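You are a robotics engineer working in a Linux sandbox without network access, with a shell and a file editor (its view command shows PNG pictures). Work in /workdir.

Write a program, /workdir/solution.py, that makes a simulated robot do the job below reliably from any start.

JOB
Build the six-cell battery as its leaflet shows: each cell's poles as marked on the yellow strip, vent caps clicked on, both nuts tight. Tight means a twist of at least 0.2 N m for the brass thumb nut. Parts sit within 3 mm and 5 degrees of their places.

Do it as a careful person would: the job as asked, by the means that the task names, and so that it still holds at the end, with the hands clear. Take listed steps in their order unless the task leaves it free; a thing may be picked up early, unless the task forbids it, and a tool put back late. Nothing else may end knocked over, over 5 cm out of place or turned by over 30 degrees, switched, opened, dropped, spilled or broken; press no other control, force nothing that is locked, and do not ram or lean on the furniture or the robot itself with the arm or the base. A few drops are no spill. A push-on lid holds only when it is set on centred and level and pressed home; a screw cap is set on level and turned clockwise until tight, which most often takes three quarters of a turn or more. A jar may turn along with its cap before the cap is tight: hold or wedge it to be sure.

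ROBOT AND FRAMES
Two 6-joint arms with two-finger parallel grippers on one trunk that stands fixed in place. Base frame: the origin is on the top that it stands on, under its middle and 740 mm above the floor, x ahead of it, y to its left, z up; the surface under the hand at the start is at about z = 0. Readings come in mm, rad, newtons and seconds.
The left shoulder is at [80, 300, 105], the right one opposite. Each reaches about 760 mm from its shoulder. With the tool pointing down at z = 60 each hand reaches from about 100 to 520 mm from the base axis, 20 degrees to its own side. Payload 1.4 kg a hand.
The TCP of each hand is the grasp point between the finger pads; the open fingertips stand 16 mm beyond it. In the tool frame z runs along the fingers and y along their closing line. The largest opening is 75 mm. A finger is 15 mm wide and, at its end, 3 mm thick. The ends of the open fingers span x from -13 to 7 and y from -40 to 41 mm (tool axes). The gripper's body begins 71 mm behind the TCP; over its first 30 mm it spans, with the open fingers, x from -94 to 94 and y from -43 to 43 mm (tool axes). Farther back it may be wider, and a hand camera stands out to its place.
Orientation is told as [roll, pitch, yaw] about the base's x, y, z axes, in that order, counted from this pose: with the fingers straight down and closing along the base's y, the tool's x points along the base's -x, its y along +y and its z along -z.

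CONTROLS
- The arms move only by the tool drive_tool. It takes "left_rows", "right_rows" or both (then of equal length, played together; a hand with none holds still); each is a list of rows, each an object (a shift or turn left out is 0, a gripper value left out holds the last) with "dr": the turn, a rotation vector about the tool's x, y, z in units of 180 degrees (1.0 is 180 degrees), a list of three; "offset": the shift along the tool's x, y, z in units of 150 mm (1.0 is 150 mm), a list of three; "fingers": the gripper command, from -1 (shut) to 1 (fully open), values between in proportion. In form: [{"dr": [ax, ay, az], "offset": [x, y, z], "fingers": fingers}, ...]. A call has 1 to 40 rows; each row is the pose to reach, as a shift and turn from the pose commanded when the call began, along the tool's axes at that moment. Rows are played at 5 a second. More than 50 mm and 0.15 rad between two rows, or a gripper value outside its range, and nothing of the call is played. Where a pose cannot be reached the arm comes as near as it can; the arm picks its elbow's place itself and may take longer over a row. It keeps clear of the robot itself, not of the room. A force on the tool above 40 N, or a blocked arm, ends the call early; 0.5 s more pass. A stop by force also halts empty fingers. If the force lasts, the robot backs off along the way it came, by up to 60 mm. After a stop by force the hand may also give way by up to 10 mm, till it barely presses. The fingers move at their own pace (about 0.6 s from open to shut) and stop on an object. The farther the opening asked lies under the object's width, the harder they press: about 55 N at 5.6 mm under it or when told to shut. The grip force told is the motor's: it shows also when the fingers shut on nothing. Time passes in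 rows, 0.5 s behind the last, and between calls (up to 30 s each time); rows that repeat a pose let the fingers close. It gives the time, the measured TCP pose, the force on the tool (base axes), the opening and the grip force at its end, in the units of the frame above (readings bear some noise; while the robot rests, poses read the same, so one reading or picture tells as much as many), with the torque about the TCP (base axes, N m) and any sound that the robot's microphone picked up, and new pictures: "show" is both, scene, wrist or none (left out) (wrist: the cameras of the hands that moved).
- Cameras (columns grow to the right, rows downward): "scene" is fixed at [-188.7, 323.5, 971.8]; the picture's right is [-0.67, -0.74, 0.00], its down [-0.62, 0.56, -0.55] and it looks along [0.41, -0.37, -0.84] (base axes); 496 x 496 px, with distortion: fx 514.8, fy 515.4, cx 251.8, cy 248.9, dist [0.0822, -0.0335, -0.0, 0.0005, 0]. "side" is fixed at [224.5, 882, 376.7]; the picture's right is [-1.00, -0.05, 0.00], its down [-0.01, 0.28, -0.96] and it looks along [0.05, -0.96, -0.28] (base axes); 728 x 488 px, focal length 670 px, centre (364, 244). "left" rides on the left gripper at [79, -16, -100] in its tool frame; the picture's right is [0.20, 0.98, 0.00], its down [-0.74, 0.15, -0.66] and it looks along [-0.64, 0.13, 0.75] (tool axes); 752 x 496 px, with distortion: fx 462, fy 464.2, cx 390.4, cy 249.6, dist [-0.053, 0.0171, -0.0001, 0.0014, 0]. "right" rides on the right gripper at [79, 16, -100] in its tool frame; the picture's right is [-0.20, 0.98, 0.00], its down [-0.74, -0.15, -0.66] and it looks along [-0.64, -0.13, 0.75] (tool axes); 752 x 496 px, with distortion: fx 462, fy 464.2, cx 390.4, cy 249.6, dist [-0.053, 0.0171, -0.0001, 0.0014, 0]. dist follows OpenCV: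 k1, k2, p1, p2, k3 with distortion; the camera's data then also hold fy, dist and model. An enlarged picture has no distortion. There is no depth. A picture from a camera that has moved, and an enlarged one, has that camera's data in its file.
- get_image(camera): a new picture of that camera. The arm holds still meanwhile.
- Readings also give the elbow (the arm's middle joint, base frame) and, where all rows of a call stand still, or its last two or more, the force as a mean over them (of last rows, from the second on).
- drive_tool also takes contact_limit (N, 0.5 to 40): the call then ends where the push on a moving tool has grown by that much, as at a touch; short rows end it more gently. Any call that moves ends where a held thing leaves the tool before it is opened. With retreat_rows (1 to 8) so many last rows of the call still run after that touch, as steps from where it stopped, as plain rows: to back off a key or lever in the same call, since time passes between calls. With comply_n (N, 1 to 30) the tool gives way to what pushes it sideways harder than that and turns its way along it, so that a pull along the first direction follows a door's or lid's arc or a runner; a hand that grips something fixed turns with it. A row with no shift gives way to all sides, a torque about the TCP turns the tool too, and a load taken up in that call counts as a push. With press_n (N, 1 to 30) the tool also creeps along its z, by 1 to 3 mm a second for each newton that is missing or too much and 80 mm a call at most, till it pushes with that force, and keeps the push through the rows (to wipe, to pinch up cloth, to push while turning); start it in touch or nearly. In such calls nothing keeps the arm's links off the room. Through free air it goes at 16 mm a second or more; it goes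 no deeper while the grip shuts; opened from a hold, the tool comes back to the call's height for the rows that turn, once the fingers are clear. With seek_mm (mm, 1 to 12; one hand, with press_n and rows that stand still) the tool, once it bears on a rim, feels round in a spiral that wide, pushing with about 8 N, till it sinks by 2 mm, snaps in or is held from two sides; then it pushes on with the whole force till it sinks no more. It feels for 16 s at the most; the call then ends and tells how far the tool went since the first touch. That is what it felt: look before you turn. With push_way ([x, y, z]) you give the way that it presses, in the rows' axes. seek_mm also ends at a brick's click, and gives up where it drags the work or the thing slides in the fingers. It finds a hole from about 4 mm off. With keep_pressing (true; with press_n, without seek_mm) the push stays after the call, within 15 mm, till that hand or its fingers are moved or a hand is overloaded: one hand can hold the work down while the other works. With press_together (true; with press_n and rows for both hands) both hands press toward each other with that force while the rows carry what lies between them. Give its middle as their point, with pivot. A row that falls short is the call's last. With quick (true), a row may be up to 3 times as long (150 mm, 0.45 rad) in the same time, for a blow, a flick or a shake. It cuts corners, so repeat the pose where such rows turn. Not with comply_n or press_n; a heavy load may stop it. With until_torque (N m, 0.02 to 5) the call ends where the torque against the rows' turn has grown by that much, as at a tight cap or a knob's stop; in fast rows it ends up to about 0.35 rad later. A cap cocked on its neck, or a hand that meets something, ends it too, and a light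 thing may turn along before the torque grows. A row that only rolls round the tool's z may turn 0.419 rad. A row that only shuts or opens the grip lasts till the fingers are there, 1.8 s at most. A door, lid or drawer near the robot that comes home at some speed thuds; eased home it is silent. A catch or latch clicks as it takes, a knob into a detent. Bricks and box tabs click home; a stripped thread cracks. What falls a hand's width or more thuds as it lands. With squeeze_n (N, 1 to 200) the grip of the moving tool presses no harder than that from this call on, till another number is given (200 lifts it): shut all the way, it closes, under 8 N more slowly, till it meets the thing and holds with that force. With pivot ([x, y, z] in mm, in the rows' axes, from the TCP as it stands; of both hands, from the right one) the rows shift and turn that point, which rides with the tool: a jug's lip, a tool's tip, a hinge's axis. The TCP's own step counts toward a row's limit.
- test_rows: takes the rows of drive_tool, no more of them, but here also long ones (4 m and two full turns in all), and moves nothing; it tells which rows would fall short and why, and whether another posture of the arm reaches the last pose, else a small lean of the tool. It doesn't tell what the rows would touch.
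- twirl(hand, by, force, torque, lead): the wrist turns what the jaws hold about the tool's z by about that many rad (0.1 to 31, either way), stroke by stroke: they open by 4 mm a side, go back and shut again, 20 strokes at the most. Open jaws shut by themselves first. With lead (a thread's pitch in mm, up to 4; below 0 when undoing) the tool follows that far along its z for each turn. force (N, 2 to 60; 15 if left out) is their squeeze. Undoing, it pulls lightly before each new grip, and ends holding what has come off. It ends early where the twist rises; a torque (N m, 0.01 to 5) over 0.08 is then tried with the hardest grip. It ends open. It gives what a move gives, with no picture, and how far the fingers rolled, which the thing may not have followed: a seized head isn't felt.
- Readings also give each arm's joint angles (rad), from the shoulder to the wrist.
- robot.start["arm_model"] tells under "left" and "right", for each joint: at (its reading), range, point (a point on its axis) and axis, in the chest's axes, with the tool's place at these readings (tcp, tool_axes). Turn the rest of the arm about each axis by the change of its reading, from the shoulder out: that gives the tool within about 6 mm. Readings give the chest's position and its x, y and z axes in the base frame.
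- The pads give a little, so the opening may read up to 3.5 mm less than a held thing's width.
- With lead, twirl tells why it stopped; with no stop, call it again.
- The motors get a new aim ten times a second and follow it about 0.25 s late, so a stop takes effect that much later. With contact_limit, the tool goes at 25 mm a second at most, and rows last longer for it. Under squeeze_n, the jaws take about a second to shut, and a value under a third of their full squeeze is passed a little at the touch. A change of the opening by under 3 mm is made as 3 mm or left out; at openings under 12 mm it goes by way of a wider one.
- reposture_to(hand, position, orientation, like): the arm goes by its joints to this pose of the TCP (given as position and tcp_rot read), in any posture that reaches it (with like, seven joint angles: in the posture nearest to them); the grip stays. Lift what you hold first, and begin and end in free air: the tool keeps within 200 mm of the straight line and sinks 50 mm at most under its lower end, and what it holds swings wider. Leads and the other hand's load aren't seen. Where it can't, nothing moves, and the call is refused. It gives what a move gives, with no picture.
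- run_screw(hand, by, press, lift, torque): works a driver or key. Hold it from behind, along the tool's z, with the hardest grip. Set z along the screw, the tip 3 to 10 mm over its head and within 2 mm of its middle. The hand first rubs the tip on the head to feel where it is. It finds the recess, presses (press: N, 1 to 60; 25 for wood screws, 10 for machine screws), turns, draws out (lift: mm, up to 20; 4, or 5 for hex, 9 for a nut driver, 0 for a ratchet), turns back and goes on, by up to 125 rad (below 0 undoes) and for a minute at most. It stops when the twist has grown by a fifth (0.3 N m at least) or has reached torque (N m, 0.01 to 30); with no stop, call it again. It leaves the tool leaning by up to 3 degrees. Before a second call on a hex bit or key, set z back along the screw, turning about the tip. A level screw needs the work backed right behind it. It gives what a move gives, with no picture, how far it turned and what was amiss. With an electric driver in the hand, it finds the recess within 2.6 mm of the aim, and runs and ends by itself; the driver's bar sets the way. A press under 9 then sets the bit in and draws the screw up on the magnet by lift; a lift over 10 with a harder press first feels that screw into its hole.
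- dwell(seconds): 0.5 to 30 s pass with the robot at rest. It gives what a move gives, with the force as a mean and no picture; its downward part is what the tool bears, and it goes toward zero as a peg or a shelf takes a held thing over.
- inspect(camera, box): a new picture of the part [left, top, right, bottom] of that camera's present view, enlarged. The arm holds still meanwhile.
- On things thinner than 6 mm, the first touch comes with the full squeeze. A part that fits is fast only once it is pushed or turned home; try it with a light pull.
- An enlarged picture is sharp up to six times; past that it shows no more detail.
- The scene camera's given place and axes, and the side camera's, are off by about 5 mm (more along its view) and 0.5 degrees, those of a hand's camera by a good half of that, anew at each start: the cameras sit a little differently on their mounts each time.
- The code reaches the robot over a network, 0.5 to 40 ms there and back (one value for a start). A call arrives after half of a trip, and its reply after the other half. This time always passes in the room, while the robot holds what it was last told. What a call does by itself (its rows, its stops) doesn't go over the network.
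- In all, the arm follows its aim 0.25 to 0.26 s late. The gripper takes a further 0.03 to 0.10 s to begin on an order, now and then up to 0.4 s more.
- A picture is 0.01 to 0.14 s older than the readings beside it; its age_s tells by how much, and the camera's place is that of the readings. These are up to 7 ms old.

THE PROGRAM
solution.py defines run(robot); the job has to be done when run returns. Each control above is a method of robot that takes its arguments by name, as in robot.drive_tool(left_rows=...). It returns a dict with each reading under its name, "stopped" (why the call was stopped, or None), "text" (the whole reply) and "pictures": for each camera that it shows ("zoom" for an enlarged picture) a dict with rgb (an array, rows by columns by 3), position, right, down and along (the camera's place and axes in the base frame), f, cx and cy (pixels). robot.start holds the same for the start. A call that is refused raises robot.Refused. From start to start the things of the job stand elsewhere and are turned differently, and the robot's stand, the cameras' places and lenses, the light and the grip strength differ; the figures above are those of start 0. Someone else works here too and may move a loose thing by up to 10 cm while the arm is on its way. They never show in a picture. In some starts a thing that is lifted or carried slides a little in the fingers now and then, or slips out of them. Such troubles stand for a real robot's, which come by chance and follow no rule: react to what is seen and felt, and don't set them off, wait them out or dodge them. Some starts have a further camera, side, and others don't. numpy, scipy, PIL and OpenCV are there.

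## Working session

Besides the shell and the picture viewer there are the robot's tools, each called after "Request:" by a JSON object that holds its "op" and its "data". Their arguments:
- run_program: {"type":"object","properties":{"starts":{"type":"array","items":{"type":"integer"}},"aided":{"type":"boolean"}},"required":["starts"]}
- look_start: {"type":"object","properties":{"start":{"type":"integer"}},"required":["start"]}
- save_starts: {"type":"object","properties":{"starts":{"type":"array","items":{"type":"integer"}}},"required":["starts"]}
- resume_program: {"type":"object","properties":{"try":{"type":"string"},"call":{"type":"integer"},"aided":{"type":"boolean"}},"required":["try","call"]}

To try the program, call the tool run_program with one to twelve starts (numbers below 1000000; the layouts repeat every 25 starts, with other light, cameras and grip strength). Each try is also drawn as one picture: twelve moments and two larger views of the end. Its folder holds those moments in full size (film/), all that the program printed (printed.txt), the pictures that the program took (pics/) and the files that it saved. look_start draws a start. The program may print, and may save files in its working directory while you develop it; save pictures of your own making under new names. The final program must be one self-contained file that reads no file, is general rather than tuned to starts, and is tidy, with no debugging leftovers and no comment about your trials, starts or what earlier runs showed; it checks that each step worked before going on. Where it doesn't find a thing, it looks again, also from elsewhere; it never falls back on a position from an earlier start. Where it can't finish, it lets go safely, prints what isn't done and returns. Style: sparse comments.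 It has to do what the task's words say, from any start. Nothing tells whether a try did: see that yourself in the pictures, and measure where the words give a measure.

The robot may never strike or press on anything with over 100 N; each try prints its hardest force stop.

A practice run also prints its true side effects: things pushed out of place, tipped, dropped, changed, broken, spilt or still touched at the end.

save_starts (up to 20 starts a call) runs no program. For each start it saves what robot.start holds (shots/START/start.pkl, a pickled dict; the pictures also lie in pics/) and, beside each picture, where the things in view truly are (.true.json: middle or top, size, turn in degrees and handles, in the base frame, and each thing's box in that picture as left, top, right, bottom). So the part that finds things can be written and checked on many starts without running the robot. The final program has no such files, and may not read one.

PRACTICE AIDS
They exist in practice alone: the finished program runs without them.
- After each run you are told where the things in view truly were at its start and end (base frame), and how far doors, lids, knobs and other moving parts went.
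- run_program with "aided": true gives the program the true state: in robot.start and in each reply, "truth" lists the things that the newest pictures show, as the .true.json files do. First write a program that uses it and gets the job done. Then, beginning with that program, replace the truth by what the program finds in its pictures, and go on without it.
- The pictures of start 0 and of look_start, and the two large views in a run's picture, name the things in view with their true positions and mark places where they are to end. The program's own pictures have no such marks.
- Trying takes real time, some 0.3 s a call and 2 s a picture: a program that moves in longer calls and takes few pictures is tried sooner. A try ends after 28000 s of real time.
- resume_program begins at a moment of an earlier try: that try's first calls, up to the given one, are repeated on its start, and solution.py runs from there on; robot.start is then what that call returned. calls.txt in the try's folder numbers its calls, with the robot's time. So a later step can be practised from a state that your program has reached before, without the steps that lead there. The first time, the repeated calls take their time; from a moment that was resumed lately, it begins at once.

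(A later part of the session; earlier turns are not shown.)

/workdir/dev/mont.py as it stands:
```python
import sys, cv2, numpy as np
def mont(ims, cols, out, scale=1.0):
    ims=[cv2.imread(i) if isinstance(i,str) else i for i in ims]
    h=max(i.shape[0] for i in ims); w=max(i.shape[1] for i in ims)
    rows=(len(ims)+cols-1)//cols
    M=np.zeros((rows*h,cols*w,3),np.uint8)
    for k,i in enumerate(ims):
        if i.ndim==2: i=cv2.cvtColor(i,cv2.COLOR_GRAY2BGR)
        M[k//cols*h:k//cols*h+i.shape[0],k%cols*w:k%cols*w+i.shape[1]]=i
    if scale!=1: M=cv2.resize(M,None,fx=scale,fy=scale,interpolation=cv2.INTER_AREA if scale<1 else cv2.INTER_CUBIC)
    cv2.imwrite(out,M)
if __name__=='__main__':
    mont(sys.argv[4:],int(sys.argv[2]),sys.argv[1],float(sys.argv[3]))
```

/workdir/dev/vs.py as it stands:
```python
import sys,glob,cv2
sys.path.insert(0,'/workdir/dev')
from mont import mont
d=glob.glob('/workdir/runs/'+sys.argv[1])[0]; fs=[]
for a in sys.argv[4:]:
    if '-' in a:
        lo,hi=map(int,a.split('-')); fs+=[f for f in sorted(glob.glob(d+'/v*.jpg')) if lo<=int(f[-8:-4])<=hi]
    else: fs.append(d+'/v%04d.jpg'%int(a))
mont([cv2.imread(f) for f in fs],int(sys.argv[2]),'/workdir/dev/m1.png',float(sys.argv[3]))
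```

```bash
cd /workdir && sed -n '/ADVANCE/,$p' runs/023_start2/log.txt | head -32 | cut -c1-200; sed -n 30,46p runs/023_start2/calls.txt; grep -n "ADVANCE" runs/023_start3/log.txt | head -5 | cut -c1-80; grep -B14 -A8 "STOP" runs/023_start3/log.txt | cut -c1-200; python3 dev/vs.py 023_start2 3 .7 36-52
```

```text
ADVANCE 32 t=55 cpu=14 ['cell 1', 'cell 3', 'cell 5'] scales [ 0.9 -0.7 15.8 -1.7 -1.   2.9  0.4]
  choose 32-32 0.4s cost 0.9 right cell at [254. -68.] -> ['cell 1', 'cell 3', 'cell 5']
   look 34 W car=79 cov=81 cel=78 cel=80 cel=78 cel=73 cel!13 cel!21 nut!35 nut!25
   look 36 W car=79 cov=81 cel=71 cel=77
   settle 36 1 [ 1.6 -2.4 -0.4 -0.4  0.1 -0.4] -> [ 0.4 -0.3 -0.3 -0.2  0.1  0.2] True
   settle 38 1 [-0.8 -2.  -0.3 -0.3  0.1 -0. ] -> [ 0.1 -0.2  0.1  0.2 -0.1 -0.3] True
  hold 40-40 0.0s w 31.7 q [ 0.9  -0.    1.97  0.9  -0.08 -0.2 ]
   STOP 41 stopped in row 6 (right hand): the held thing left the tool; the commanded pose is now the measured one
Trying again: the right arm was stopped: stopped in row 6 (right hand): the held thing left the tool; the commanded pose is now the measured one
RECOVER 41 71.0 [('right', array([253., -68., 190.]), 0.0)]
   forget cell [256.35 -65.29 105.37]
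   forget cell [345.36   7.66   0.01]
   look 47 W car=85 cov=77 cel!9 cel=76 cel!22 lin!22 lin!27 nut!16 nut!26
ADVANCE 47 t=76 cpu=16 ['cell 1', 'cell 3', 'cell 5'] scales [ 2.1 -1.4 15.5 -1.8 -1.6  2.6  0.3]
  choose 47-47 0.3s cost 1.5 right cell at [ 242. -188.] -> ['cell 1', 'cell 3', 'cell 5']
   found link [ 515. -437.] 62 0.88 call 49
   forget link [ 497.13 -552.73    0.  ]
   look 49 W car=72 cov=88 cel=81 cel=74 lin=85 lin=84 lin=85 lin=88 lin=55 lin=64 nut!23
   look 51 W car=84 cov=79 cel=74 cel=54
   settle 51 0 [ 0.6 -1.1  1.   0.  -0.2  0.1] -> [ 0.6 -1.1  1.   0.  -0.2  0.1] True
   settle 52 1 [-1.1 -1.6 -1.1 -0.3  0.1 -0.2] -> [ 0.7  0.6  1.2  0.4 -1.1 -0.1] True
  hold 54-54 0.0s w 51.7 q [ 0.56 -0.34  2.26  0.98 -0.09 -0.28]
   look 56 W car=81 cel=72 cov=90 lin!35 nut!21 nut=51
  take 47-56 2.0s w 51.7 in hand [16.42 -0.05 80.72] [-0.24  0.   -0.97]
   look 58 W car=75 cel=74 cov=85 cel=68 cel!0 cel!18 lin=46 nut!21 nut!24
   look 60 W car=86 cel=70 cov=83 cel=80
   settle 60 4 [-0.3  1.1  0.2  1.1 -1.3  0.6] -> [ 0.   0.1 -0.3 -0.1 -0.1  0.1] True
   look 65 W car=79 cel=71 cov=84 cel=78
   settle 65 0 [ 0.5 -1.   0.5 -0.1 -0.3  0. ] -> [ 0.5 -1.   0.5 -0.1 -0.3  0. ] True
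   look 70 W car=88 cel=67 cov=83 cel=80
  insert 60-70 0.4s cell 1 True off [ 0.47 -1.43  0.33  0.12] rel [-0.46  0.04 -1.43] F [ 1.7  0.7 -0.1] q [0.54 0.19 1.72 1.11 0.19 1.16]
   look 74 W car=86 cel=88 cov=82 cel=76
30 51.3 s get_image
31 54.7 s drive_tool
32 54.7 s get_image
33 60.7 s drive_tool
34 60.7 s get_image
35 63.4 s drive_tool
36 63.4 s get_image
37 64.5 s drive_tool
38 66.3 s drive_tool
39 67.2 s drive_tool
40 68.7 s drive_tool
41 71.0 s drive_tool
42 71.7 s drive_tool
43 72.6 s drive_tool
44 73.3 s drive_tool
45 74.5 s drive_tool
46 75.8 s drive_tool
38:ADVANCE 31 t=54 cpu=13 ['cell 1', 'cell 3', 'cell 5'] scales [-0.1  1.6 14.1 
56:ADVANCE 58 t=95 cpu=17 ['cell 1', 'cell 3'] scales [-1.1  3.3 15.1  5.  -0.  
77:ADVANCE 92 t=141 cpu=21 ['cell 3'] scales [-1.1  3.3 15.6  5.6 -0.1  7.5  0.4
95:ADVANCE 123 t=186 cpu=24 ['cell 2', 'cell 4', 'cell 6'] scales [-1.1  3.1 15.
108:ADVANCE 136 t=203 cpu=25 ['cell 2', 'cell 4', 'cell 6'] scales [-1.1  3.3 15
   settle 105 8 [ 2.  -0.2 -2.  -0.8 -0.9  0. ] -> [ 0.  -0.2  1.3 -0.4 -0.2 -0.4] True
   look 114 W car=83 cov=86 cel=83 cel=88
   settle 114 0 [ 0.2 -0.4  1.9 -0.4 -0.3 -0.3] -> [ 0.2 -0.4  1.9 -0.4 -0.3 -0.3] True
   look 118 W car=91 cov=85 cel=80 cel=90
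  insert 105-118 0.5s cell 3 True off [1.2  0.31 0.49 0.09] rel [-0.41  1.12  0.31] F [ 4.3 -2.6  1. ] q [-0.8   0.56  1.22  1.2  -0.21 -0.79]
   look 122 W car=80 cov=87 cel=90 cel=88
  check 121-123 0.2s cell 3 off [0.5  0.18 0.18 0.06] rel [-0.36 -0.35  0.18]
ADVANCE 123 t=186 cpu=24 ['cell 2', 'cell 4', 'cell 6'] scales [-1.1  3.1 15.6  5.6  0.3  7.5  0.4]
  choose 123-123 0.4s cost 2.0 left cell at [412. 254.] -> ['cell 2', 'cell 4', 'cell 6']
   look 125 W car=81 cel=79 cel=76 cov=96 cel=80
   look 127 W cel=79 cel=81 cov=94
   settle 127 0 [-0.6 -0.   0.1  0.2  0.1 -0. ] -> [-0.6 -0.   0.1  0.2  0.1 -0. ] True
   settle 128 0 [-0.   1.1 -1.   0.2  0.1 -0. ] -> [-0.   1.1 -1.   0.2  0.1 -0. ] True
  hold 129-129 0.0s w 51.7 q [-0.1   0.04  1.98  0.64 -0.19 -0.3 ]
   STOP 130 stopped in row 6 (left hand): the held thing left the tool; the commanded pose is now the measured one
Trying again: the left arm was stopped: stopped in row 6 (left hand): the held thing left the tool; the commanded pose is now the measured one
RECOVER 130 197.5 [('left', array([413., 253., 193.]), 0.0)]
   forget cell [417.19 252.36 107.7 ]
   forget cell [477.2  167.43  -0.01]
   look 134 W cel!11
ADVANCE 136 t=203 cpu=25 ['cell 2', 'cell 4', 'cell 6'] scales [-1.1  3.3 15.8  5.8  0.2  7.6  0.4]
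  choose 136-136 0.2s cost 2.0 left cell at [121. -12.] -> ['cell 2', 'cell 4', 'cell 6']
   look 138 W car=75 cel=83 cel=77 cov=53 cel=79 lin=82 lin=84 nut!34
```

View /workdir/dev/m1.png

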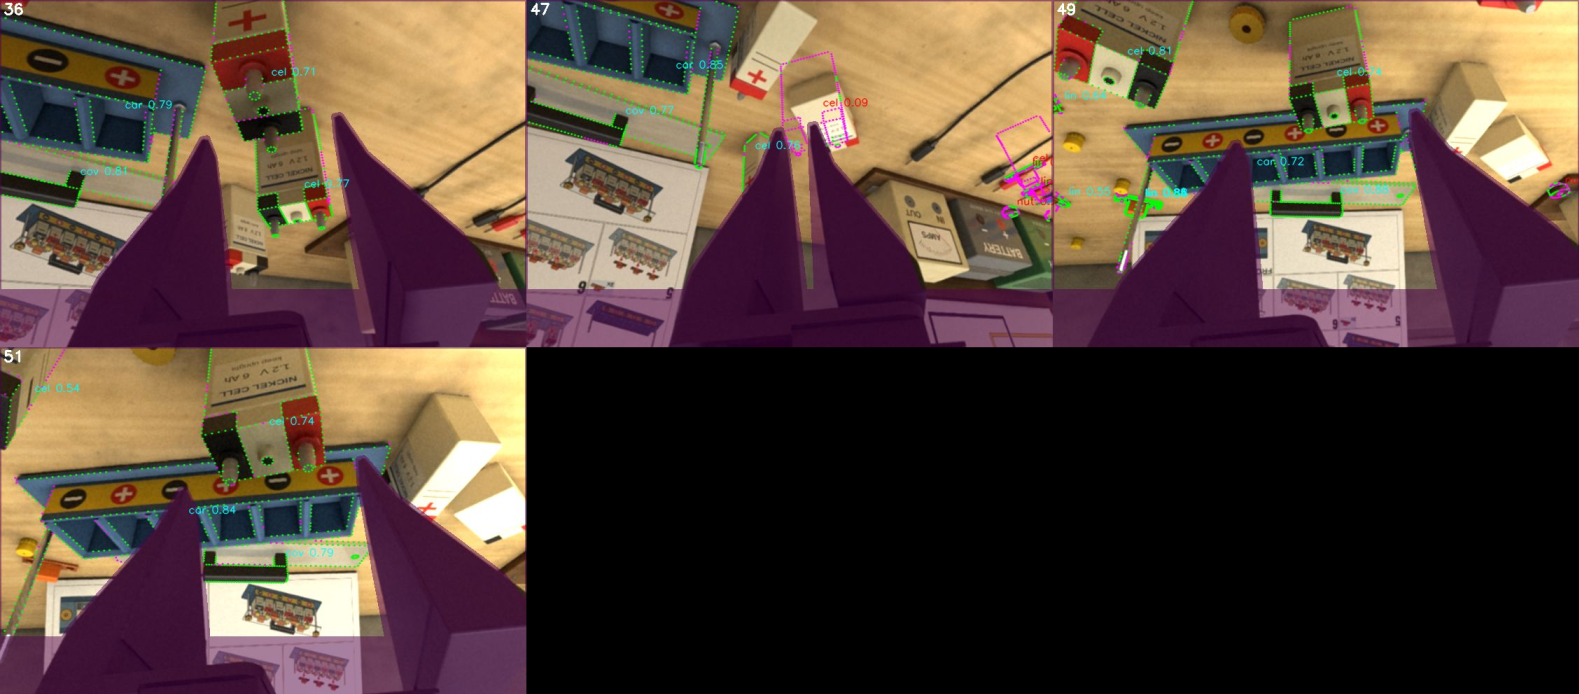

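```bash
cd /workdir && sed -n '/ADVANCE 33/,/RECOVER 414/p' runs/023_start1/log.txt | cut -c1-200 | tail -52; python3 dev/vs.py 023_start1 3 .7 336-362 400-414
```

```text
(no output)
```

View /workdir/dev/m1.png

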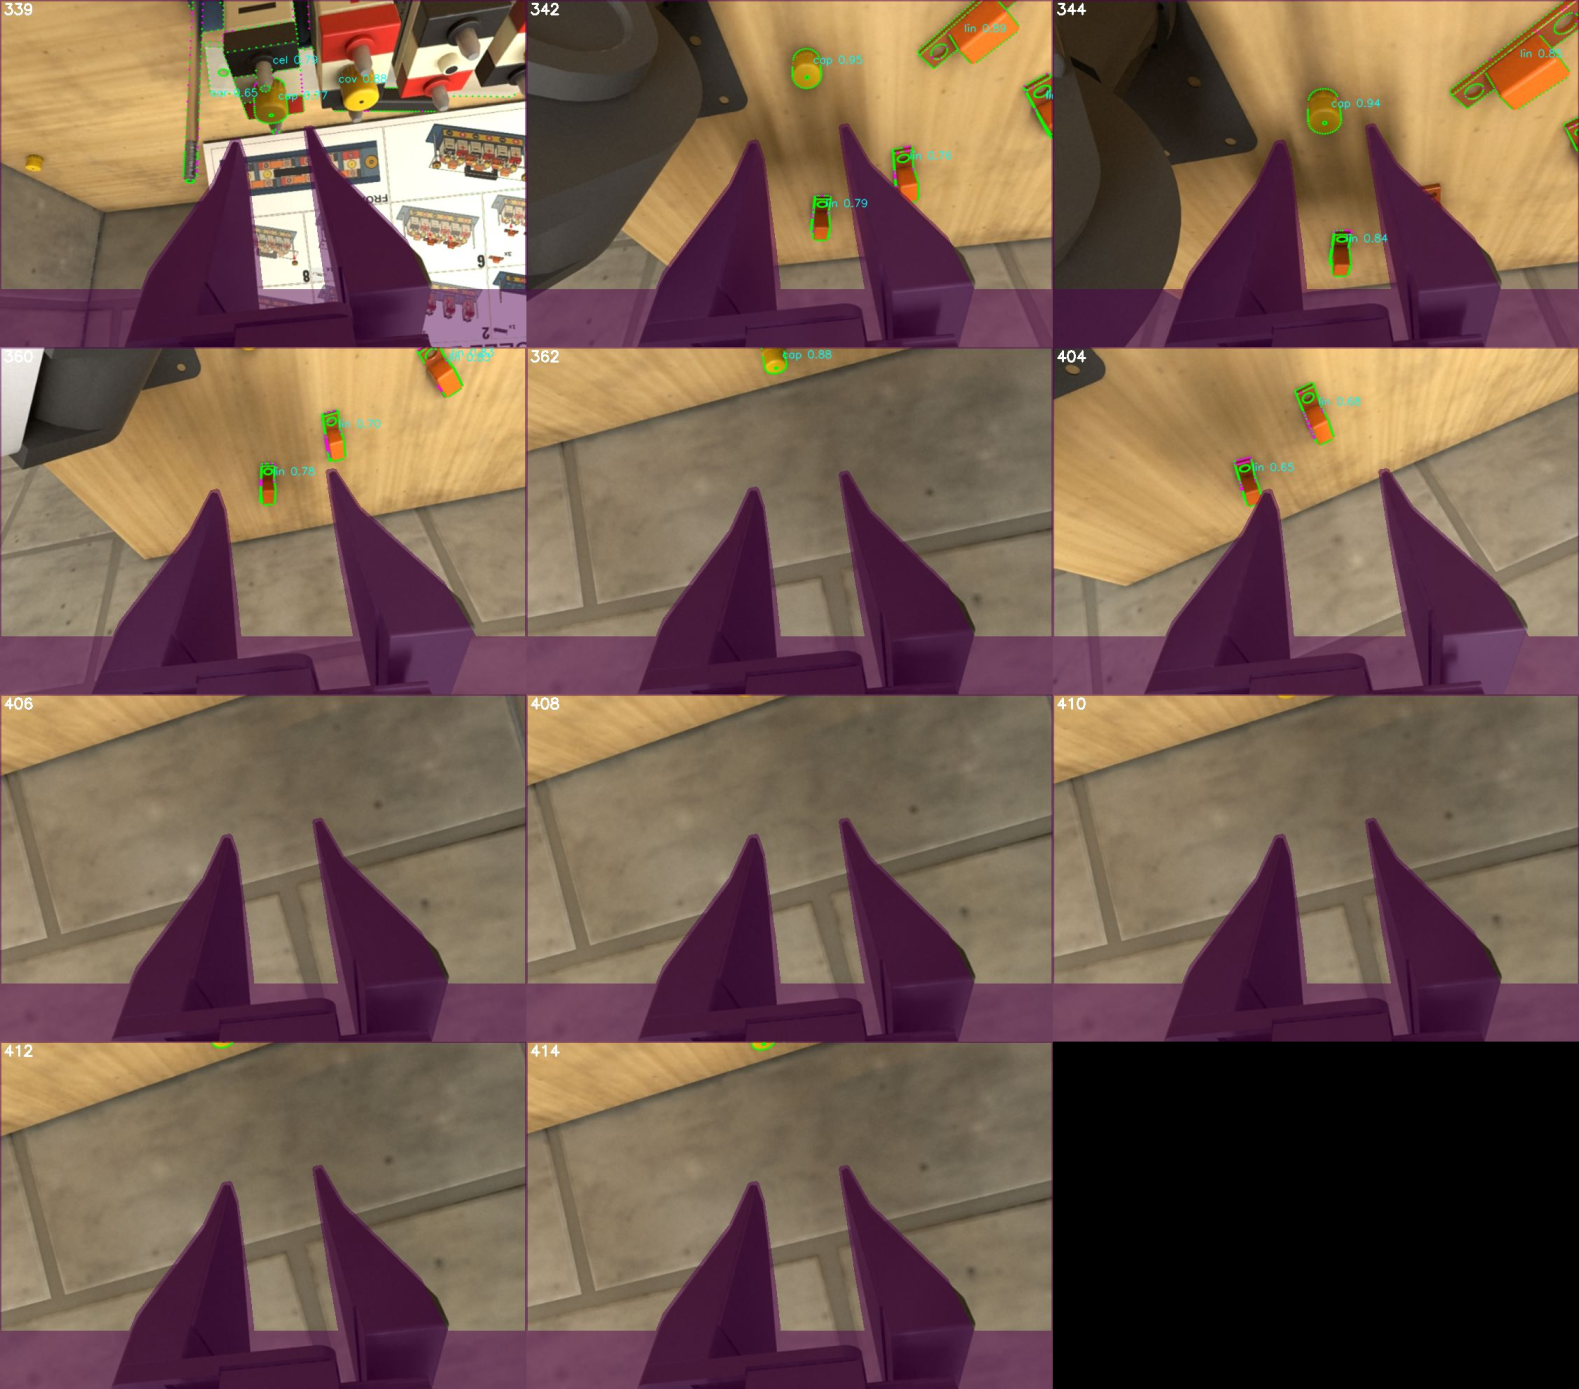

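```bash
cd /workdir; ls; wc -l src/*.py dev/*.py; cat dev/mk.sh; cat src/10_geometry.py src/20_shapes.py
```

```text
__pycache__
bak
dev
pics
runs
shots
solution.py
src
start0
   173 src/10_geometry.py
   257 src/20_shapes.py
   239 src/30_view.py
    91 src/40_belief.py
   167 src/50_arm.py
   269 src/60_world.py
   112 src/70_space.py
   224 src/80_rig.py
   165 src/85_plan.py
   450 src/90_job.py
    34 dev/col1.py
    13 dev/col2.py
    19 dev/dims1.py
    31 dev/dims2.py
    33 dev/dims3.py
    24 dev/e1.py
   141 dev/e10.py
    29 dev/e11.py
    17 dev/e2.py
    18 dev/e3.py
    33 dev/e4.py
    16 dev/e5.py
    14 dev/e6.py
    86 dev/e7.py
    84 dev/e8.py
    11 dev/e9.py
     4 dev/ed.py
    48 dev/ex0.py
    44 dev/ex1.py
    15 dev/fin0.py
    53 dev/fin1.py
   129 dev/hooks.py
    37 dev/kin0.py
    12 dev/leaf.py
    22 dev/lib.py
    13 dev/mont.py
     7 dev/pk.py
    10 dev/plot.py
     1 dev/r_job.py
    17 dev/r_res.py
    10 dev/r_survey.py
    11 dev/t1.py
     7 dev/t10.py
     9 dev/t11.py
    19 dev/t12.py
    11 dev/t13.py
    11 dev/t14.py
     4 dev/t15.py
    21 dev/t16.py
    36 dev/t17.py
    26 dev/t18.py
     8 dev/t19.py
    10 dev/t2.py
    12 dev/t3.py
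    26 dev/t4.py
    32 dev/t5.py
    11 dev/t6.py
     7 dev/t7.py
    26 dev/t8.py
    34 dev/t9.py
    15 dev/tints.py
    13 dev/top.py
   103 dev/v0.py
     9 dev/vs.py
    17 dev/why.py
  3650 total
#!/bin/bash
# mk.sh [extra dev files]: builds solution.py
cd /workdir; cat src/*.py > solution.py; for f in "$@"; do cat dev/$f.py >> solution.py; done; python3 -m py_compile solution.py && wc -l solution.py
"""Builds the six-cell battery: cells, vent caps, links, cover and thumb nuts, in the leaflet's order."""
import cv2
import numpy as np

cv2.setNumThreads(1)
X, Y, Z = np.eye(3)
DEG = np.pi / 180


# ---------------------------------------------------------------- geometry

def turn(v):
    return cv2.Rodrigues(np.asarray(v, float))[0]


def turn_of(R):
    return cv2.Rodrigues(np.ascontiguousarray(R[:3, :3]))[0].ravel()


def pose(p=(0, 0, 0), R=None):
    T = np.eye(4)
    T[:3, 3] = p
    if R is not None:
        T[:3, :3] = R
    return T


def flat(x, y, yaw=0.0, z=0.0):
    return pose((x, y, z), turn(Z * yaw))


def yaw_of(T):
    return np.arctan2(T[1, 0] - T[0, 1], T[0, 0] + T[1, 1])


def inv(T):
    return pose(-T[:3, :3].T @ T[:3, 3], T[:3, :3].T)


def move(T, P):
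    return np.asarray(P) @ T[:3, :3].T + T[:3, 3]


def carry(T, P):
    """The same points under many poses."""
    return P @ T[..., :3, :3].swapaxes(-1, -2) + T[..., None, :3, 3]


def nudge(v):
    return pose(v[:3], turn(v[3:]))


def nudge_of(T):
    return np.r_[T[:3, 3], turn_of(T)]


def skew(v):
    return np.array([[0, -v[2], v[1]], [v[2], 0, -v[0]], [-v[1], v[0], 0]])


def adjoint(T):
    """Carries a small nudge in frame T over to the frame that T is given in."""
    A = np.zeros((6, 6))
    A[:3, :3] = A[3:, 3:] = T[:3, :3]
    A[:3, 3:] = skew(T[:3, 3]) @ T[:3, :3]
    return A


def spread(mm, deg):
    return np.diag(np.r_[np.broadcast_to(mm, 3), np.broadcast_to(deg, 3) * DEG] ** 2)


def norm(v):
    return np.linalg.norm(v, axis=-1)


def unit(v):
    return v / (norm(v)[..., None] + 1e-12)


def wrap(a):
    return (a + np.pi) % (2 * np.pi) - np.pi


def lean(T):
    return np.arccos(np.clip(T[2, 2], -1, 1))


def between(at, s, rows):
    return np.array([np.interp(at, s, column) for column in np.transpose(rows)]).T


def square(R):
    u, _, v = np.linalg.svd(R)
    return u @ v


def spin(axis, a):
    """Rotations about one base axis, for an array of angles."""
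    R = np.zeros(np.shape(a) + (3, 3))
    i, j = (axis + 1) % 3, (axis + 2) % 3
    R[..., axis, axis] = 1
    R[..., i, i] = R[..., j, j] = np.cos(a)
    R[..., j, i] = np.sin(a)
    R[..., i, j] = -R[..., j, i]
    return R


DOWN = np.diag([-1.0, 1, -1])


class Chain:
    """An arm's kinematics. Joints: slew, shoulder, elbow, wrist pitch, wrist lean, roll."""
    UPPER, FORE, CRANK, WRIST, OUT = 264.0, 245.0, 60.0, 74.0, 20.0
    TIP = np.array([44.0, 0, 166.25])
    USED = [0, 1, 3, 4, 5, 6]

    def __init__(self, model, chest):
        axis = np.array(model['axis'])[self.USED]
        self.base = np.r_[model['point'][0][:2], round(chest[2])]
        s = np.sign(axis[0, 2])
        self.sign = np.array([s, 1, 1, 1, -s, -s])
        self.zero = np.array([0, 0, 0, 0, np.pi / 2, 0])
        ends = (np.array(model['range'])[self.USED].T - self.zero) * self.sign
        self.low, self.high = ends.min(0), ends.max(0)

    def joints(self, reading):
        return (np.array(reading)[self.USED] - self.zero) * self.sign

    def links(self, q):
        """Shoulder, elbow, wrist pitch and wrist points, and the tool pose."""
        a, b, c, d, e, g = np.moveaxis(q, -1, 0)
        r = np.cumsum([self.OUT + 0 * a, self.UPPER * np.sin(b),
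                       self.FORE * np.sin(b + c) - self.CRANK * np.cos(b + c), self.WRIST * np.sin(b + c + d)], 0)
        z = np.cumsum([0 * a, self.UPPER * np.cos(b),
                       self.FORE * np.cos(b + c) + self.CRANK * np.sin(b + c), self.WRIST * np.cos(b + c + d)], 0)
        points = np.stack([r * np.cos(a), r * np.sin(a), z], -1) + self.base
        T = np.zeros(np.shape(a) + (4, 4))
        T[..., :3, :3] = spin(2, a) @ spin(1, b + c + d - np.pi) @ spin(0, e) @ spin(2, g) @ DOWN
        T[..., :3, 3] = points[3] + T[..., :3, :3] @ self.TIP
        T[..., 3, 3] = 1
        return points, T

    def tool(self, q):
        return self.links(q)[1]

    def jacobian(self, q):
        """The tool's nudge, in its own axes, per joint turn."""
        points, T = self.links(q)
        side = spin(2, q[0])[:, 1]
        axes = np.array([Z, side, side, side, spin(2, q[0]) @ spin(1, q[1:4].sum() - np.pi)[:, 0], -T[:3, 2]])
        arms = T[:3, 3] - np.vstack([self.base, points, points[3]])
        return np.vstack([T[:3, :3].T @ np.cross(axes, arms).T, T[:3, :3].T @ axes.T])

    def solve(self, T):
        """Joint angles for tool poses, and how far (rad) they stay within the joints' ranges."""
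        w = T[..., :3, 3] - T[..., :3, :3] @ self.TIP - self.base
        a = np.arctan2(w[..., 1], w[..., 0])
        M = spin(2, -a) @ T[..., :3, :3] @ DOWN
        pitch = np.arctan2(M[..., 0, 2], M[..., 2, 2])
        r = norm(w[..., :2]) - self.OUT + self.WRIST * np.sin(pitch)
        z = w[..., 2] + self.WRIST * np.cos(pitch)
        fore = np.hypot(self.FORE, self.CRANK)
        cos = (r * r + z * z - self.UPPER ** 2 - fore ** 2) / (2 * self.UPPER * fore)
        bend = np.arccos(np.clip(cos, -1, 1))
        b = np.arctan2(r, z) - np.arctan2(fore * np.sin(bend), self.UPPER + fore * np.cos(bend))
        c = bend + np.arctan2(self.CRANK, self.FORE)
        q = np.stack([a, b, c, pitch + np.pi - b - c, np.arcsin(np.clip(-M[..., 1, 2], -1, 1)),
                      np.arctan2(M[..., 1, 0], M[..., 1, 1])], -1)
        return q, np.minimum(self.room(q), 2 * (1.005 - cos))

    def room(self, q):
        return np.minimum(q - self.low, self.high - q).min(-1)


# ---------------------------------------------------------------- the parts' shapes (mm)

WOOD, BLUE, THREAD, RED, BLACK, CREAM, STEEL, ORANGE, COPPER, YELLOW, BRASS, CLEAR, DARK, MARK, PAPER, FINGER = range(16)

PITCH, FLOOR, RIM, STUD, STUD_TOP = 42.0, 7.6, 45.5, 143.0, 143.0
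LID, COLLAR, NOZZLE, POST_TOP, POST = 90.0, 93.0, 96.3, 105.0, 17.5
LINK_TOP, PLATE = 23.0, 5.0


class Shape:
    """A part's solids, and sample points on the edges that show in a picture."""

    def __init__(self, step):
        self.step, self.boxes, self.rods, self.edges = step, [], [], []

    def _add(self, P, along, n1, n2, radius, inner, outer, hint):
        rows = [np.broadcast_to(np.asarray(v, float), P.shape) for v in (along, n1, n2, hint)]
        self.edges.append(np.c_[P, *rows, np.tile([radius, inner, outer], (len(P), 1))])

    def _dots(self, a, b):
        a, b = np.asarray(a, float), np.asarray(b, float)
        n = max(1, round(norm(b - a) / self.step))
        return a + ((np.arange(n) + 0.5) / n)[:, None] * (b - a), unit(b - a)

    def corner(self, a, b, n1, n2, stuff, radius=0.0):
        self._add(*self._dots(a, b), n1, n2, radius, stuff, -1, np.add(n1, n2))

    def border(self, a, b, face, inner, outer, outward):
        self._add(*self._dots(a, b), face, face, 0, inner, outer, outward)

    def solid(self, lo, hi, stuff):
        self.boxes.append(np.r_[np.minimum(lo, hi), np.maximum(lo, hi), stuff])

    def box(self, lo, hi, stuff, radius=0.0, without=(), solid=True):
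        """without: outward normals of the faces that lie against something and have no edges."""
        ends = np.array([np.minimum(lo, hi) + radius, np.maximum(lo, hi) - radius])
        if solid:
            self.solid(ends[0] - 0.5 * radius, ends[1] + 0.5 * radius, stuff)
        for k in range(3):
            i, j = (k + 1) % 3, (k + 2) % 3
            for si, sj in ((0, 0), (0, 1), (1, 0), (1, 1)):
                n1, n2 = np.eye(3)[i] * (2 * si - 1), np.eye(3)[j] * (2 * sj - 1)
                if not any(n1 @ w > 0.5 or n2 @ w > 0.5 for w in without):
                    e = ends.copy()
                    e[:, i], e[:, j] = ends[si, i], ends[sj, j]
                    self.corner(e[0], e[1], n1, n2, stuff, radius)

    def _round(self, r, face):
        n = int(np.clip(2 * np.pi * r / self.step * 1.5, 8, 36))
        u = np.roll(np.abs(face), 1)
        t = np.arange(n)[:, None] * 2 * np.pi / n
        out = np.cos(t) * u + np.sin(t) * np.cross(face, u)
        return out, np.cross(face, out)

    def disc(self, centre, r, face, inner, outer, hole=False):
        out, along = self._round(r, face)
        self._add(centre + r * out, along, face, face, 0, inner, outer, -out if hole else out)

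    def rim(self, centre, r, face, stuff, radius=0.0):
        out, along = self._round(r, face)
        self._add(centre + (r - radius) * out - radius * face, along, face, out, radius, stuff, -1, face + out)

    def rod(self, x, y, z0, z1, r, stuff, sides=True):
        self.rods.append([x, y, z0, z1, r, stuff])
        for s in (-1, 1) if sides else ():
            self._add(*self._dots((x, y, z0), (x, y, z1)), 0, 0, s * r, stuff, -1, 0)

    def done(self, key):
        self.key = np.array(key, float)
        self.boxes = np.array(self.boxes, np.float32).reshape(-1, 7)
        self.rods = np.array(self.rods, np.float32).reshape(-1, 6)
        self.edges = np.vstack(self.edges)
        r = self.rods
        self.hull = np.vstack([self.boxes[:, :6], np.c_[r[:, :2] - r[:, 4:5], r[:, 2], r[:, :2] + r[:, 4:5], r[:, 3]]])
        self.lo, self.hi = self.hull[:, :3].min(0), self.hull[:, 3:].max(0)
        self.middle, self.size = (self.lo + self.hi) / 2, norm(self.hi - self.lo) / 2
        lines = [np.linspace(a, b, 2 + int((b - a) / 27)) for a, b in zip(self.lo, self.hi)]
        self.bulk = np.stack(np.meshgrid(*lines), -1).reshape(-1, 3)
        return self

    def cast(self, eye, rays, shrink=0.25):
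        """How far along each ray the part is first hit, and the stuff there."""
        eye, d = eye.astype(np.float32), rays.astype(np.float32) + np.float32(1e-9)
        b, r = self.boxes, self.rods
        near, far = np.float32(0), np.float32(np.inf)
        for k in range(3):
            t0, t1 = (b[:, k] + shrink - eye[k]) / d[:, k, None], (b[:, k + 3] - shrink - eye[k]) / d[:, k, None]
            near, far = np.maximum(near, np.minimum(t0, t1)), np.minimum(far, np.maximum(t0, t1))
        hits = np.where(near < far, near, np.inf)
        e = eye[:2] - r[:, :2]
        a = (d[:, :2] ** 2).sum(1)[:, None]
        mid = -(d[:, :2] @ e.T) / a
        off = d[:, :1] * e[:, 1] - d[:, 1:2] * e[:, 0]
        half = np.sqrt(np.maximum(a * (r[:, 4] - shrink) ** 2 - off ** 2, 0)) / a
        t0, t1 = (r[:, 2] + shrink - eye[2]) / d[:, 2:], (r[:, 3] - shrink - eye[2]) / d[:, 2:]
        near, far = np.maximum(mid - half, np.minimum(t0, t1)), np.minimum(mid + half, np.maximum(t0, t1))
        hits = np.c_[hits, np.where((near < far) & (near > 0), near, np.inf)]
        return hits.min(1), np.r_[b[:, 6], r[:, 5]].astype(int)[hits.argmin(1)]

    def outline(self, eye):
        """Edge points that face the eye: place, direction, way out, stuff inside and outside (-1: behind)."""
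        E = self.edges
        P, along, n1, n2, hint, radius = E[:, :3], E[:, 3:6], E[:, 6:9], E[:, 9:12], E[:, 12:15], E[:, 15]
        view = unit(P - eye)
        out = unit(np.cross(along, view))
        side = ~hint.any(1)
        out *= np.where(side, np.sign(radius), np.where((out * hint).sum(1) < 0, -1, 1))[:, None]
        f1, f2 = (n1 * view).sum(1) < 0, (n2 * view).sum(1) < 0
        inner, outer = E[:, 16].astype(int), E[:, 17].astype(int)
        crease = f1 & f2 & (outer < 0)
        keep = (f1 | f2 | side) & ~(crease & (radius > 0.6)) & (norm(np.cross(along, view)) > 0.15)
        keep &= (outer < 0) | ((n1 * view).sum(1) < -0.2)
        P = P + np.abs(radius)[:, None] * np.where(crease[:, None], unit(hint), out)
        return P[keep], along[keep], out[keep], inner[keep], np.where(crease, inner, outer)[keep]


def cell_shape():
    s = Shape(3.0)
    s.box((-16, -26, 0), (16, 26, 78), CREAM, 1.5, [Z])
    s.box((-16, -10, 78), (16, 10, LID), CREAM, 0.5, [Y, -Y, -Z])
    s.rod(0, 0, LID, NOZZLE - 2, 4.5, CREAM, False)
    s.rod(0, 0, LID, NOZZLE, 3.0, CREAM, False)
    s.disc((0, 0, NOZZLE), 2.5, Z, DARK, CREAM)
    for k, stuff in ((-1, RED), (1, BLACK)):
        s.box((-16, 10 * k, 78), (16, 26 * k, LID), stuff, 0.5, [-k * Y, -Z])
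        s.border((-16, 10 * k, LID), (16, 10 * k, LID), Z, stuff, CREAM, -k * Y)
        s.border((-16, 26 * k, 78.2), (16, 26 * k, 78.2), k * Y, stuff, CREAM, -Z)
        for j in (-1, 1):
            s.border((16 * j, 10 * k, 78), (16 * j, 10 * k, LID), j * X, stuff, CREAM, -k * Y)
            s.border((16 * j, 10 * k, 78.2), (16 * j, 26 * k, 78.2), j * X, stuff, CREAM, -Z)
        s.rod(0, POST * k, LID, COLLAR, 6, stuff, False)
        s.rod(0, POST * k, COLLAR, 100.5, 3.5, STEEL)
        s.rod(0, POST * k, 100.5, POST_TOP, 2.2, STEEL, False)
        s.rim((0, POST * k, POST_TOP), 2, Z, STEEL)
    return s.done((0, -18, 88))


def carrier_shape():
    s = Shape(5.0)
    half, wide = 126.4, 31.4
    s.box((-156, -40, 1.5), (156, 40, FLOOR), BLUE, 0.5, [-Z])
    s.box((-half, -wide, FLOOR), (half, wide, RIM), BLUE, 0, [-Z], False)
    for k in (-1, 1):
        s.solid((-half, wide * k, FLOOR), (half, 26.6 * k, 42.5), BLUE)
        s.solid((-half, wide * k, FLOOR), (half, 30 * k, RIM - 0.5), BLUE)
        s.rod(STUD * k, 0, 12, STUD_TOP - 15, 2.9, STEEL)
    for i in range(7):
        x = (i - 3) * PITCH
        s.solid((max(x - 4.4, -half), -27, FLOOR), (min(x + 4.4, half), 27, 42.5), BLUE)
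    for i in range(6):
        x = (i - 2.5) * PITCH
        for k in (-1, 1):
            s.corner((x + 16.6 * k, -23, 41.5), (x + 16.6 * k, 23, 41.5), -k * X, Z, BLUE)
            s.corner((x - 13, 26.6 * k, 41.5), (x + 13, 26.6 * k, 41.5), -k * Y, Z, BLUE)
    s.step = 1.1
    for k in (-1, 1):
        s.rod(STUD * k, 0, STUD_TOP - 15, STUD_TOP - 2, 2.9, THREAD)
        s.rim((STUD * k, 0, STUD_TOP), 1.8, Z, THREAD)
    return s.done((0, 0, 25))


def link_shape():
    s = Shape(1.5)
    s.box((-29, -7, 0), (29, 7, 3.7), COPPER)
    s.box((-11.9, -6.9, 2.5), (11.9, 6.9, LINK_TOP), ORANGE, 1.5, [-Z])
    for k in (-1, 1):
        s.disc((PITCH / 2 * k, 0, 3.7), 4.3, Z, COPPER, -2, hole=True)
    return s.done((0, 0, 12))


def cap_shape():
    s = Shape(1.2)
    s.rod(0, 0, 5, 14.5, 7.9, YELLOW)
    s.rod(0, 0, 0, 15.7, 7.5, YELLOW, False)
    s.rim((0, 0, 16.1), 7.9, Z, YELLOW, 1.6)
    s.rim((0, 0, 0), 7.5, -Z, YELLOW)
    s.disc((0, 0, 16.1), 0.9, Z, DARK, YELLOW)
    return s.done((0, 0, 9))


def nut_shape():
    s = Shape(1.5)
    s.rod(0, 0, 6.6, 15.4, 12.7, BRASS)
    s.rod(0, 0, 0, 7, 6.75, BRASS, False)
    s.rim((0, 0, 16), 12.45, Z, BRASS)
    s.rim((0, 0, 6.3), 12.7, -Z, BRASS)
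    s.rim((0, 0, 0.7), 6.75, -Z, BRASS)
    s.step = 3.0
    s.disc((0, 0, 16), 3.3, Z, DARK, BRASS)
    return s.done((0, 0, 11))


def cover_shape():
    s = Shape(3.0)
    s.box((-49.8, -7.5, 24), (49.8, 7.5, 40), BLACK, 2.0)
    for k in (-1, 1):
        s.box((36.2 * k, -7.4, PLATE - 1), (49.8 * k, 7.4, 25), BLACK, 1.0, [Z, -Z])
        s.disc((STUD * k, 0, PLATE), 4.2, Z, CLEAR, -2, hole=True)
    s.step = 7.0
    s.box((-156, -28, 0), (156, 28, PLATE), CLEAR)
    return s.done((0, 0, 27))


def leaflet_shape():
    s = Shape(10.0)
    s.box((0, -215.5, 0), (2, 215.5, 305), PAPER)
    return s.done((0, 0, 152))


SHAPES = dict(carrier=carrier_shape(), cell=cell_shape(), cap=cap_shape(), link=link_shape(),
              cover=cover_shape(), nut=nut_shape(), leaflet=leaflet_shape())

# One finger, y counted from its inner face: the outline that its camera sees, and two convex pieces that hold it.
FINGER_LINE = np.array([(6.2, 22.5, -47.6), (6.1, 7.7, -11.5), (5.9, 2.6, 16), (5.9, 0.1, 16), (-4.9, 0.1, 16),
                        (-17.3, 0.15, 2.5), (-51.9, 2.4, -36.1)])
FINGER_PIECES = [np.array([(6, 0, 16), (6, 2.7, 16), (-5, 0, 16), (-5, 2.7, 16), (6, 0, -12), (6, 7.8, -12), (-30, 0, -12),
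                           (-30, 3, -12)]),
                 np.array([(6, 0, -11), (6, 7.7, -11), (-30, 0, -11), (6, 23, -48), (6, 0, -48), (-62, 1, -48), (6, 25, -80),
                           (6, 0, -80), (-80, 1, -70), (-60, 20, -70)])]


def finger_shape(opening):
    s = Shape(1.5)
    s.solid((0, 0, -200), (1, 1, -199), BLACK)
    for side in (-1, 1):
        line = (FINGER_LINE + (0, opening / 2, 0)) * (1, side, 1)
        for a, b, out in zip(line, line[1:], (Y * side, Y * side, Z, -X, -X, -X)):
            s.border(a, b, unit(X - Z), FINGER, WOOD, out)
    return s.done((0, 0, 0))


def camera_mount(side):
    R = np.array([[0.2029, -0.7386, -0.6429], [0.9792, 0.153, 0.1332], [0, -0.6565, 0.7543]])
    return pose((78.65, -16.35 * side, -99.7), square(np.diag([1, side, 1]) @ R @ np.diag([side, 1, 1])))


def beads(*stops):
    """Balls (x, y, z, radius) strung closely along a line of such balls."""
    stops = np.array(stops, float)
    counts = [int(norm(b[:3] - a[:3]) / (a[3] + b[3] + 3) * 1.4) + 1 for a, b in zip(stops, stops[1:])]
    return np.vstack([np.linspace(a, b, n, endpoint=False) for a, b, n in zip(stops, stops[1:], counts)] + [stops[-1]])


FINGER_BALLS = np.vstack([beads((4.5, 1.4, 14.6, 1.5), (2.5, 4, -11, 4), (-3, 13, -52, 12)),
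                          beads((-3.5, 1.4, 14.6, 1.5), (-15, 2.3, 1.5, 2.5), (-46, 5, -35, 5), (-76, 11, -60, 11)),
                          beads((-6, 3, -2, 3), (-28, 12, -50, 12)), [(-50, 12, -56, 11)]])


def hand_balls(side):
    rails = [beads((x, -34, -74, 15), (x, 34, -74, 15)) for x in (-76, -44, -12)]
    return np.vstack(rails + [beads((-44, 0, -105, 34), (-44, 0, -190, 34)), [(-78, 0, -98, 20)],
                              beads((-5, -4 * side, -120, 11), (62, -14 * side, -110, 10)), [(85, -17 * side, -107, 21)]])


POLE_BALLS = beads((-2, 0, 15, 60), (-5, 0, 85, 44), (-150, 0, 620, 32))
```

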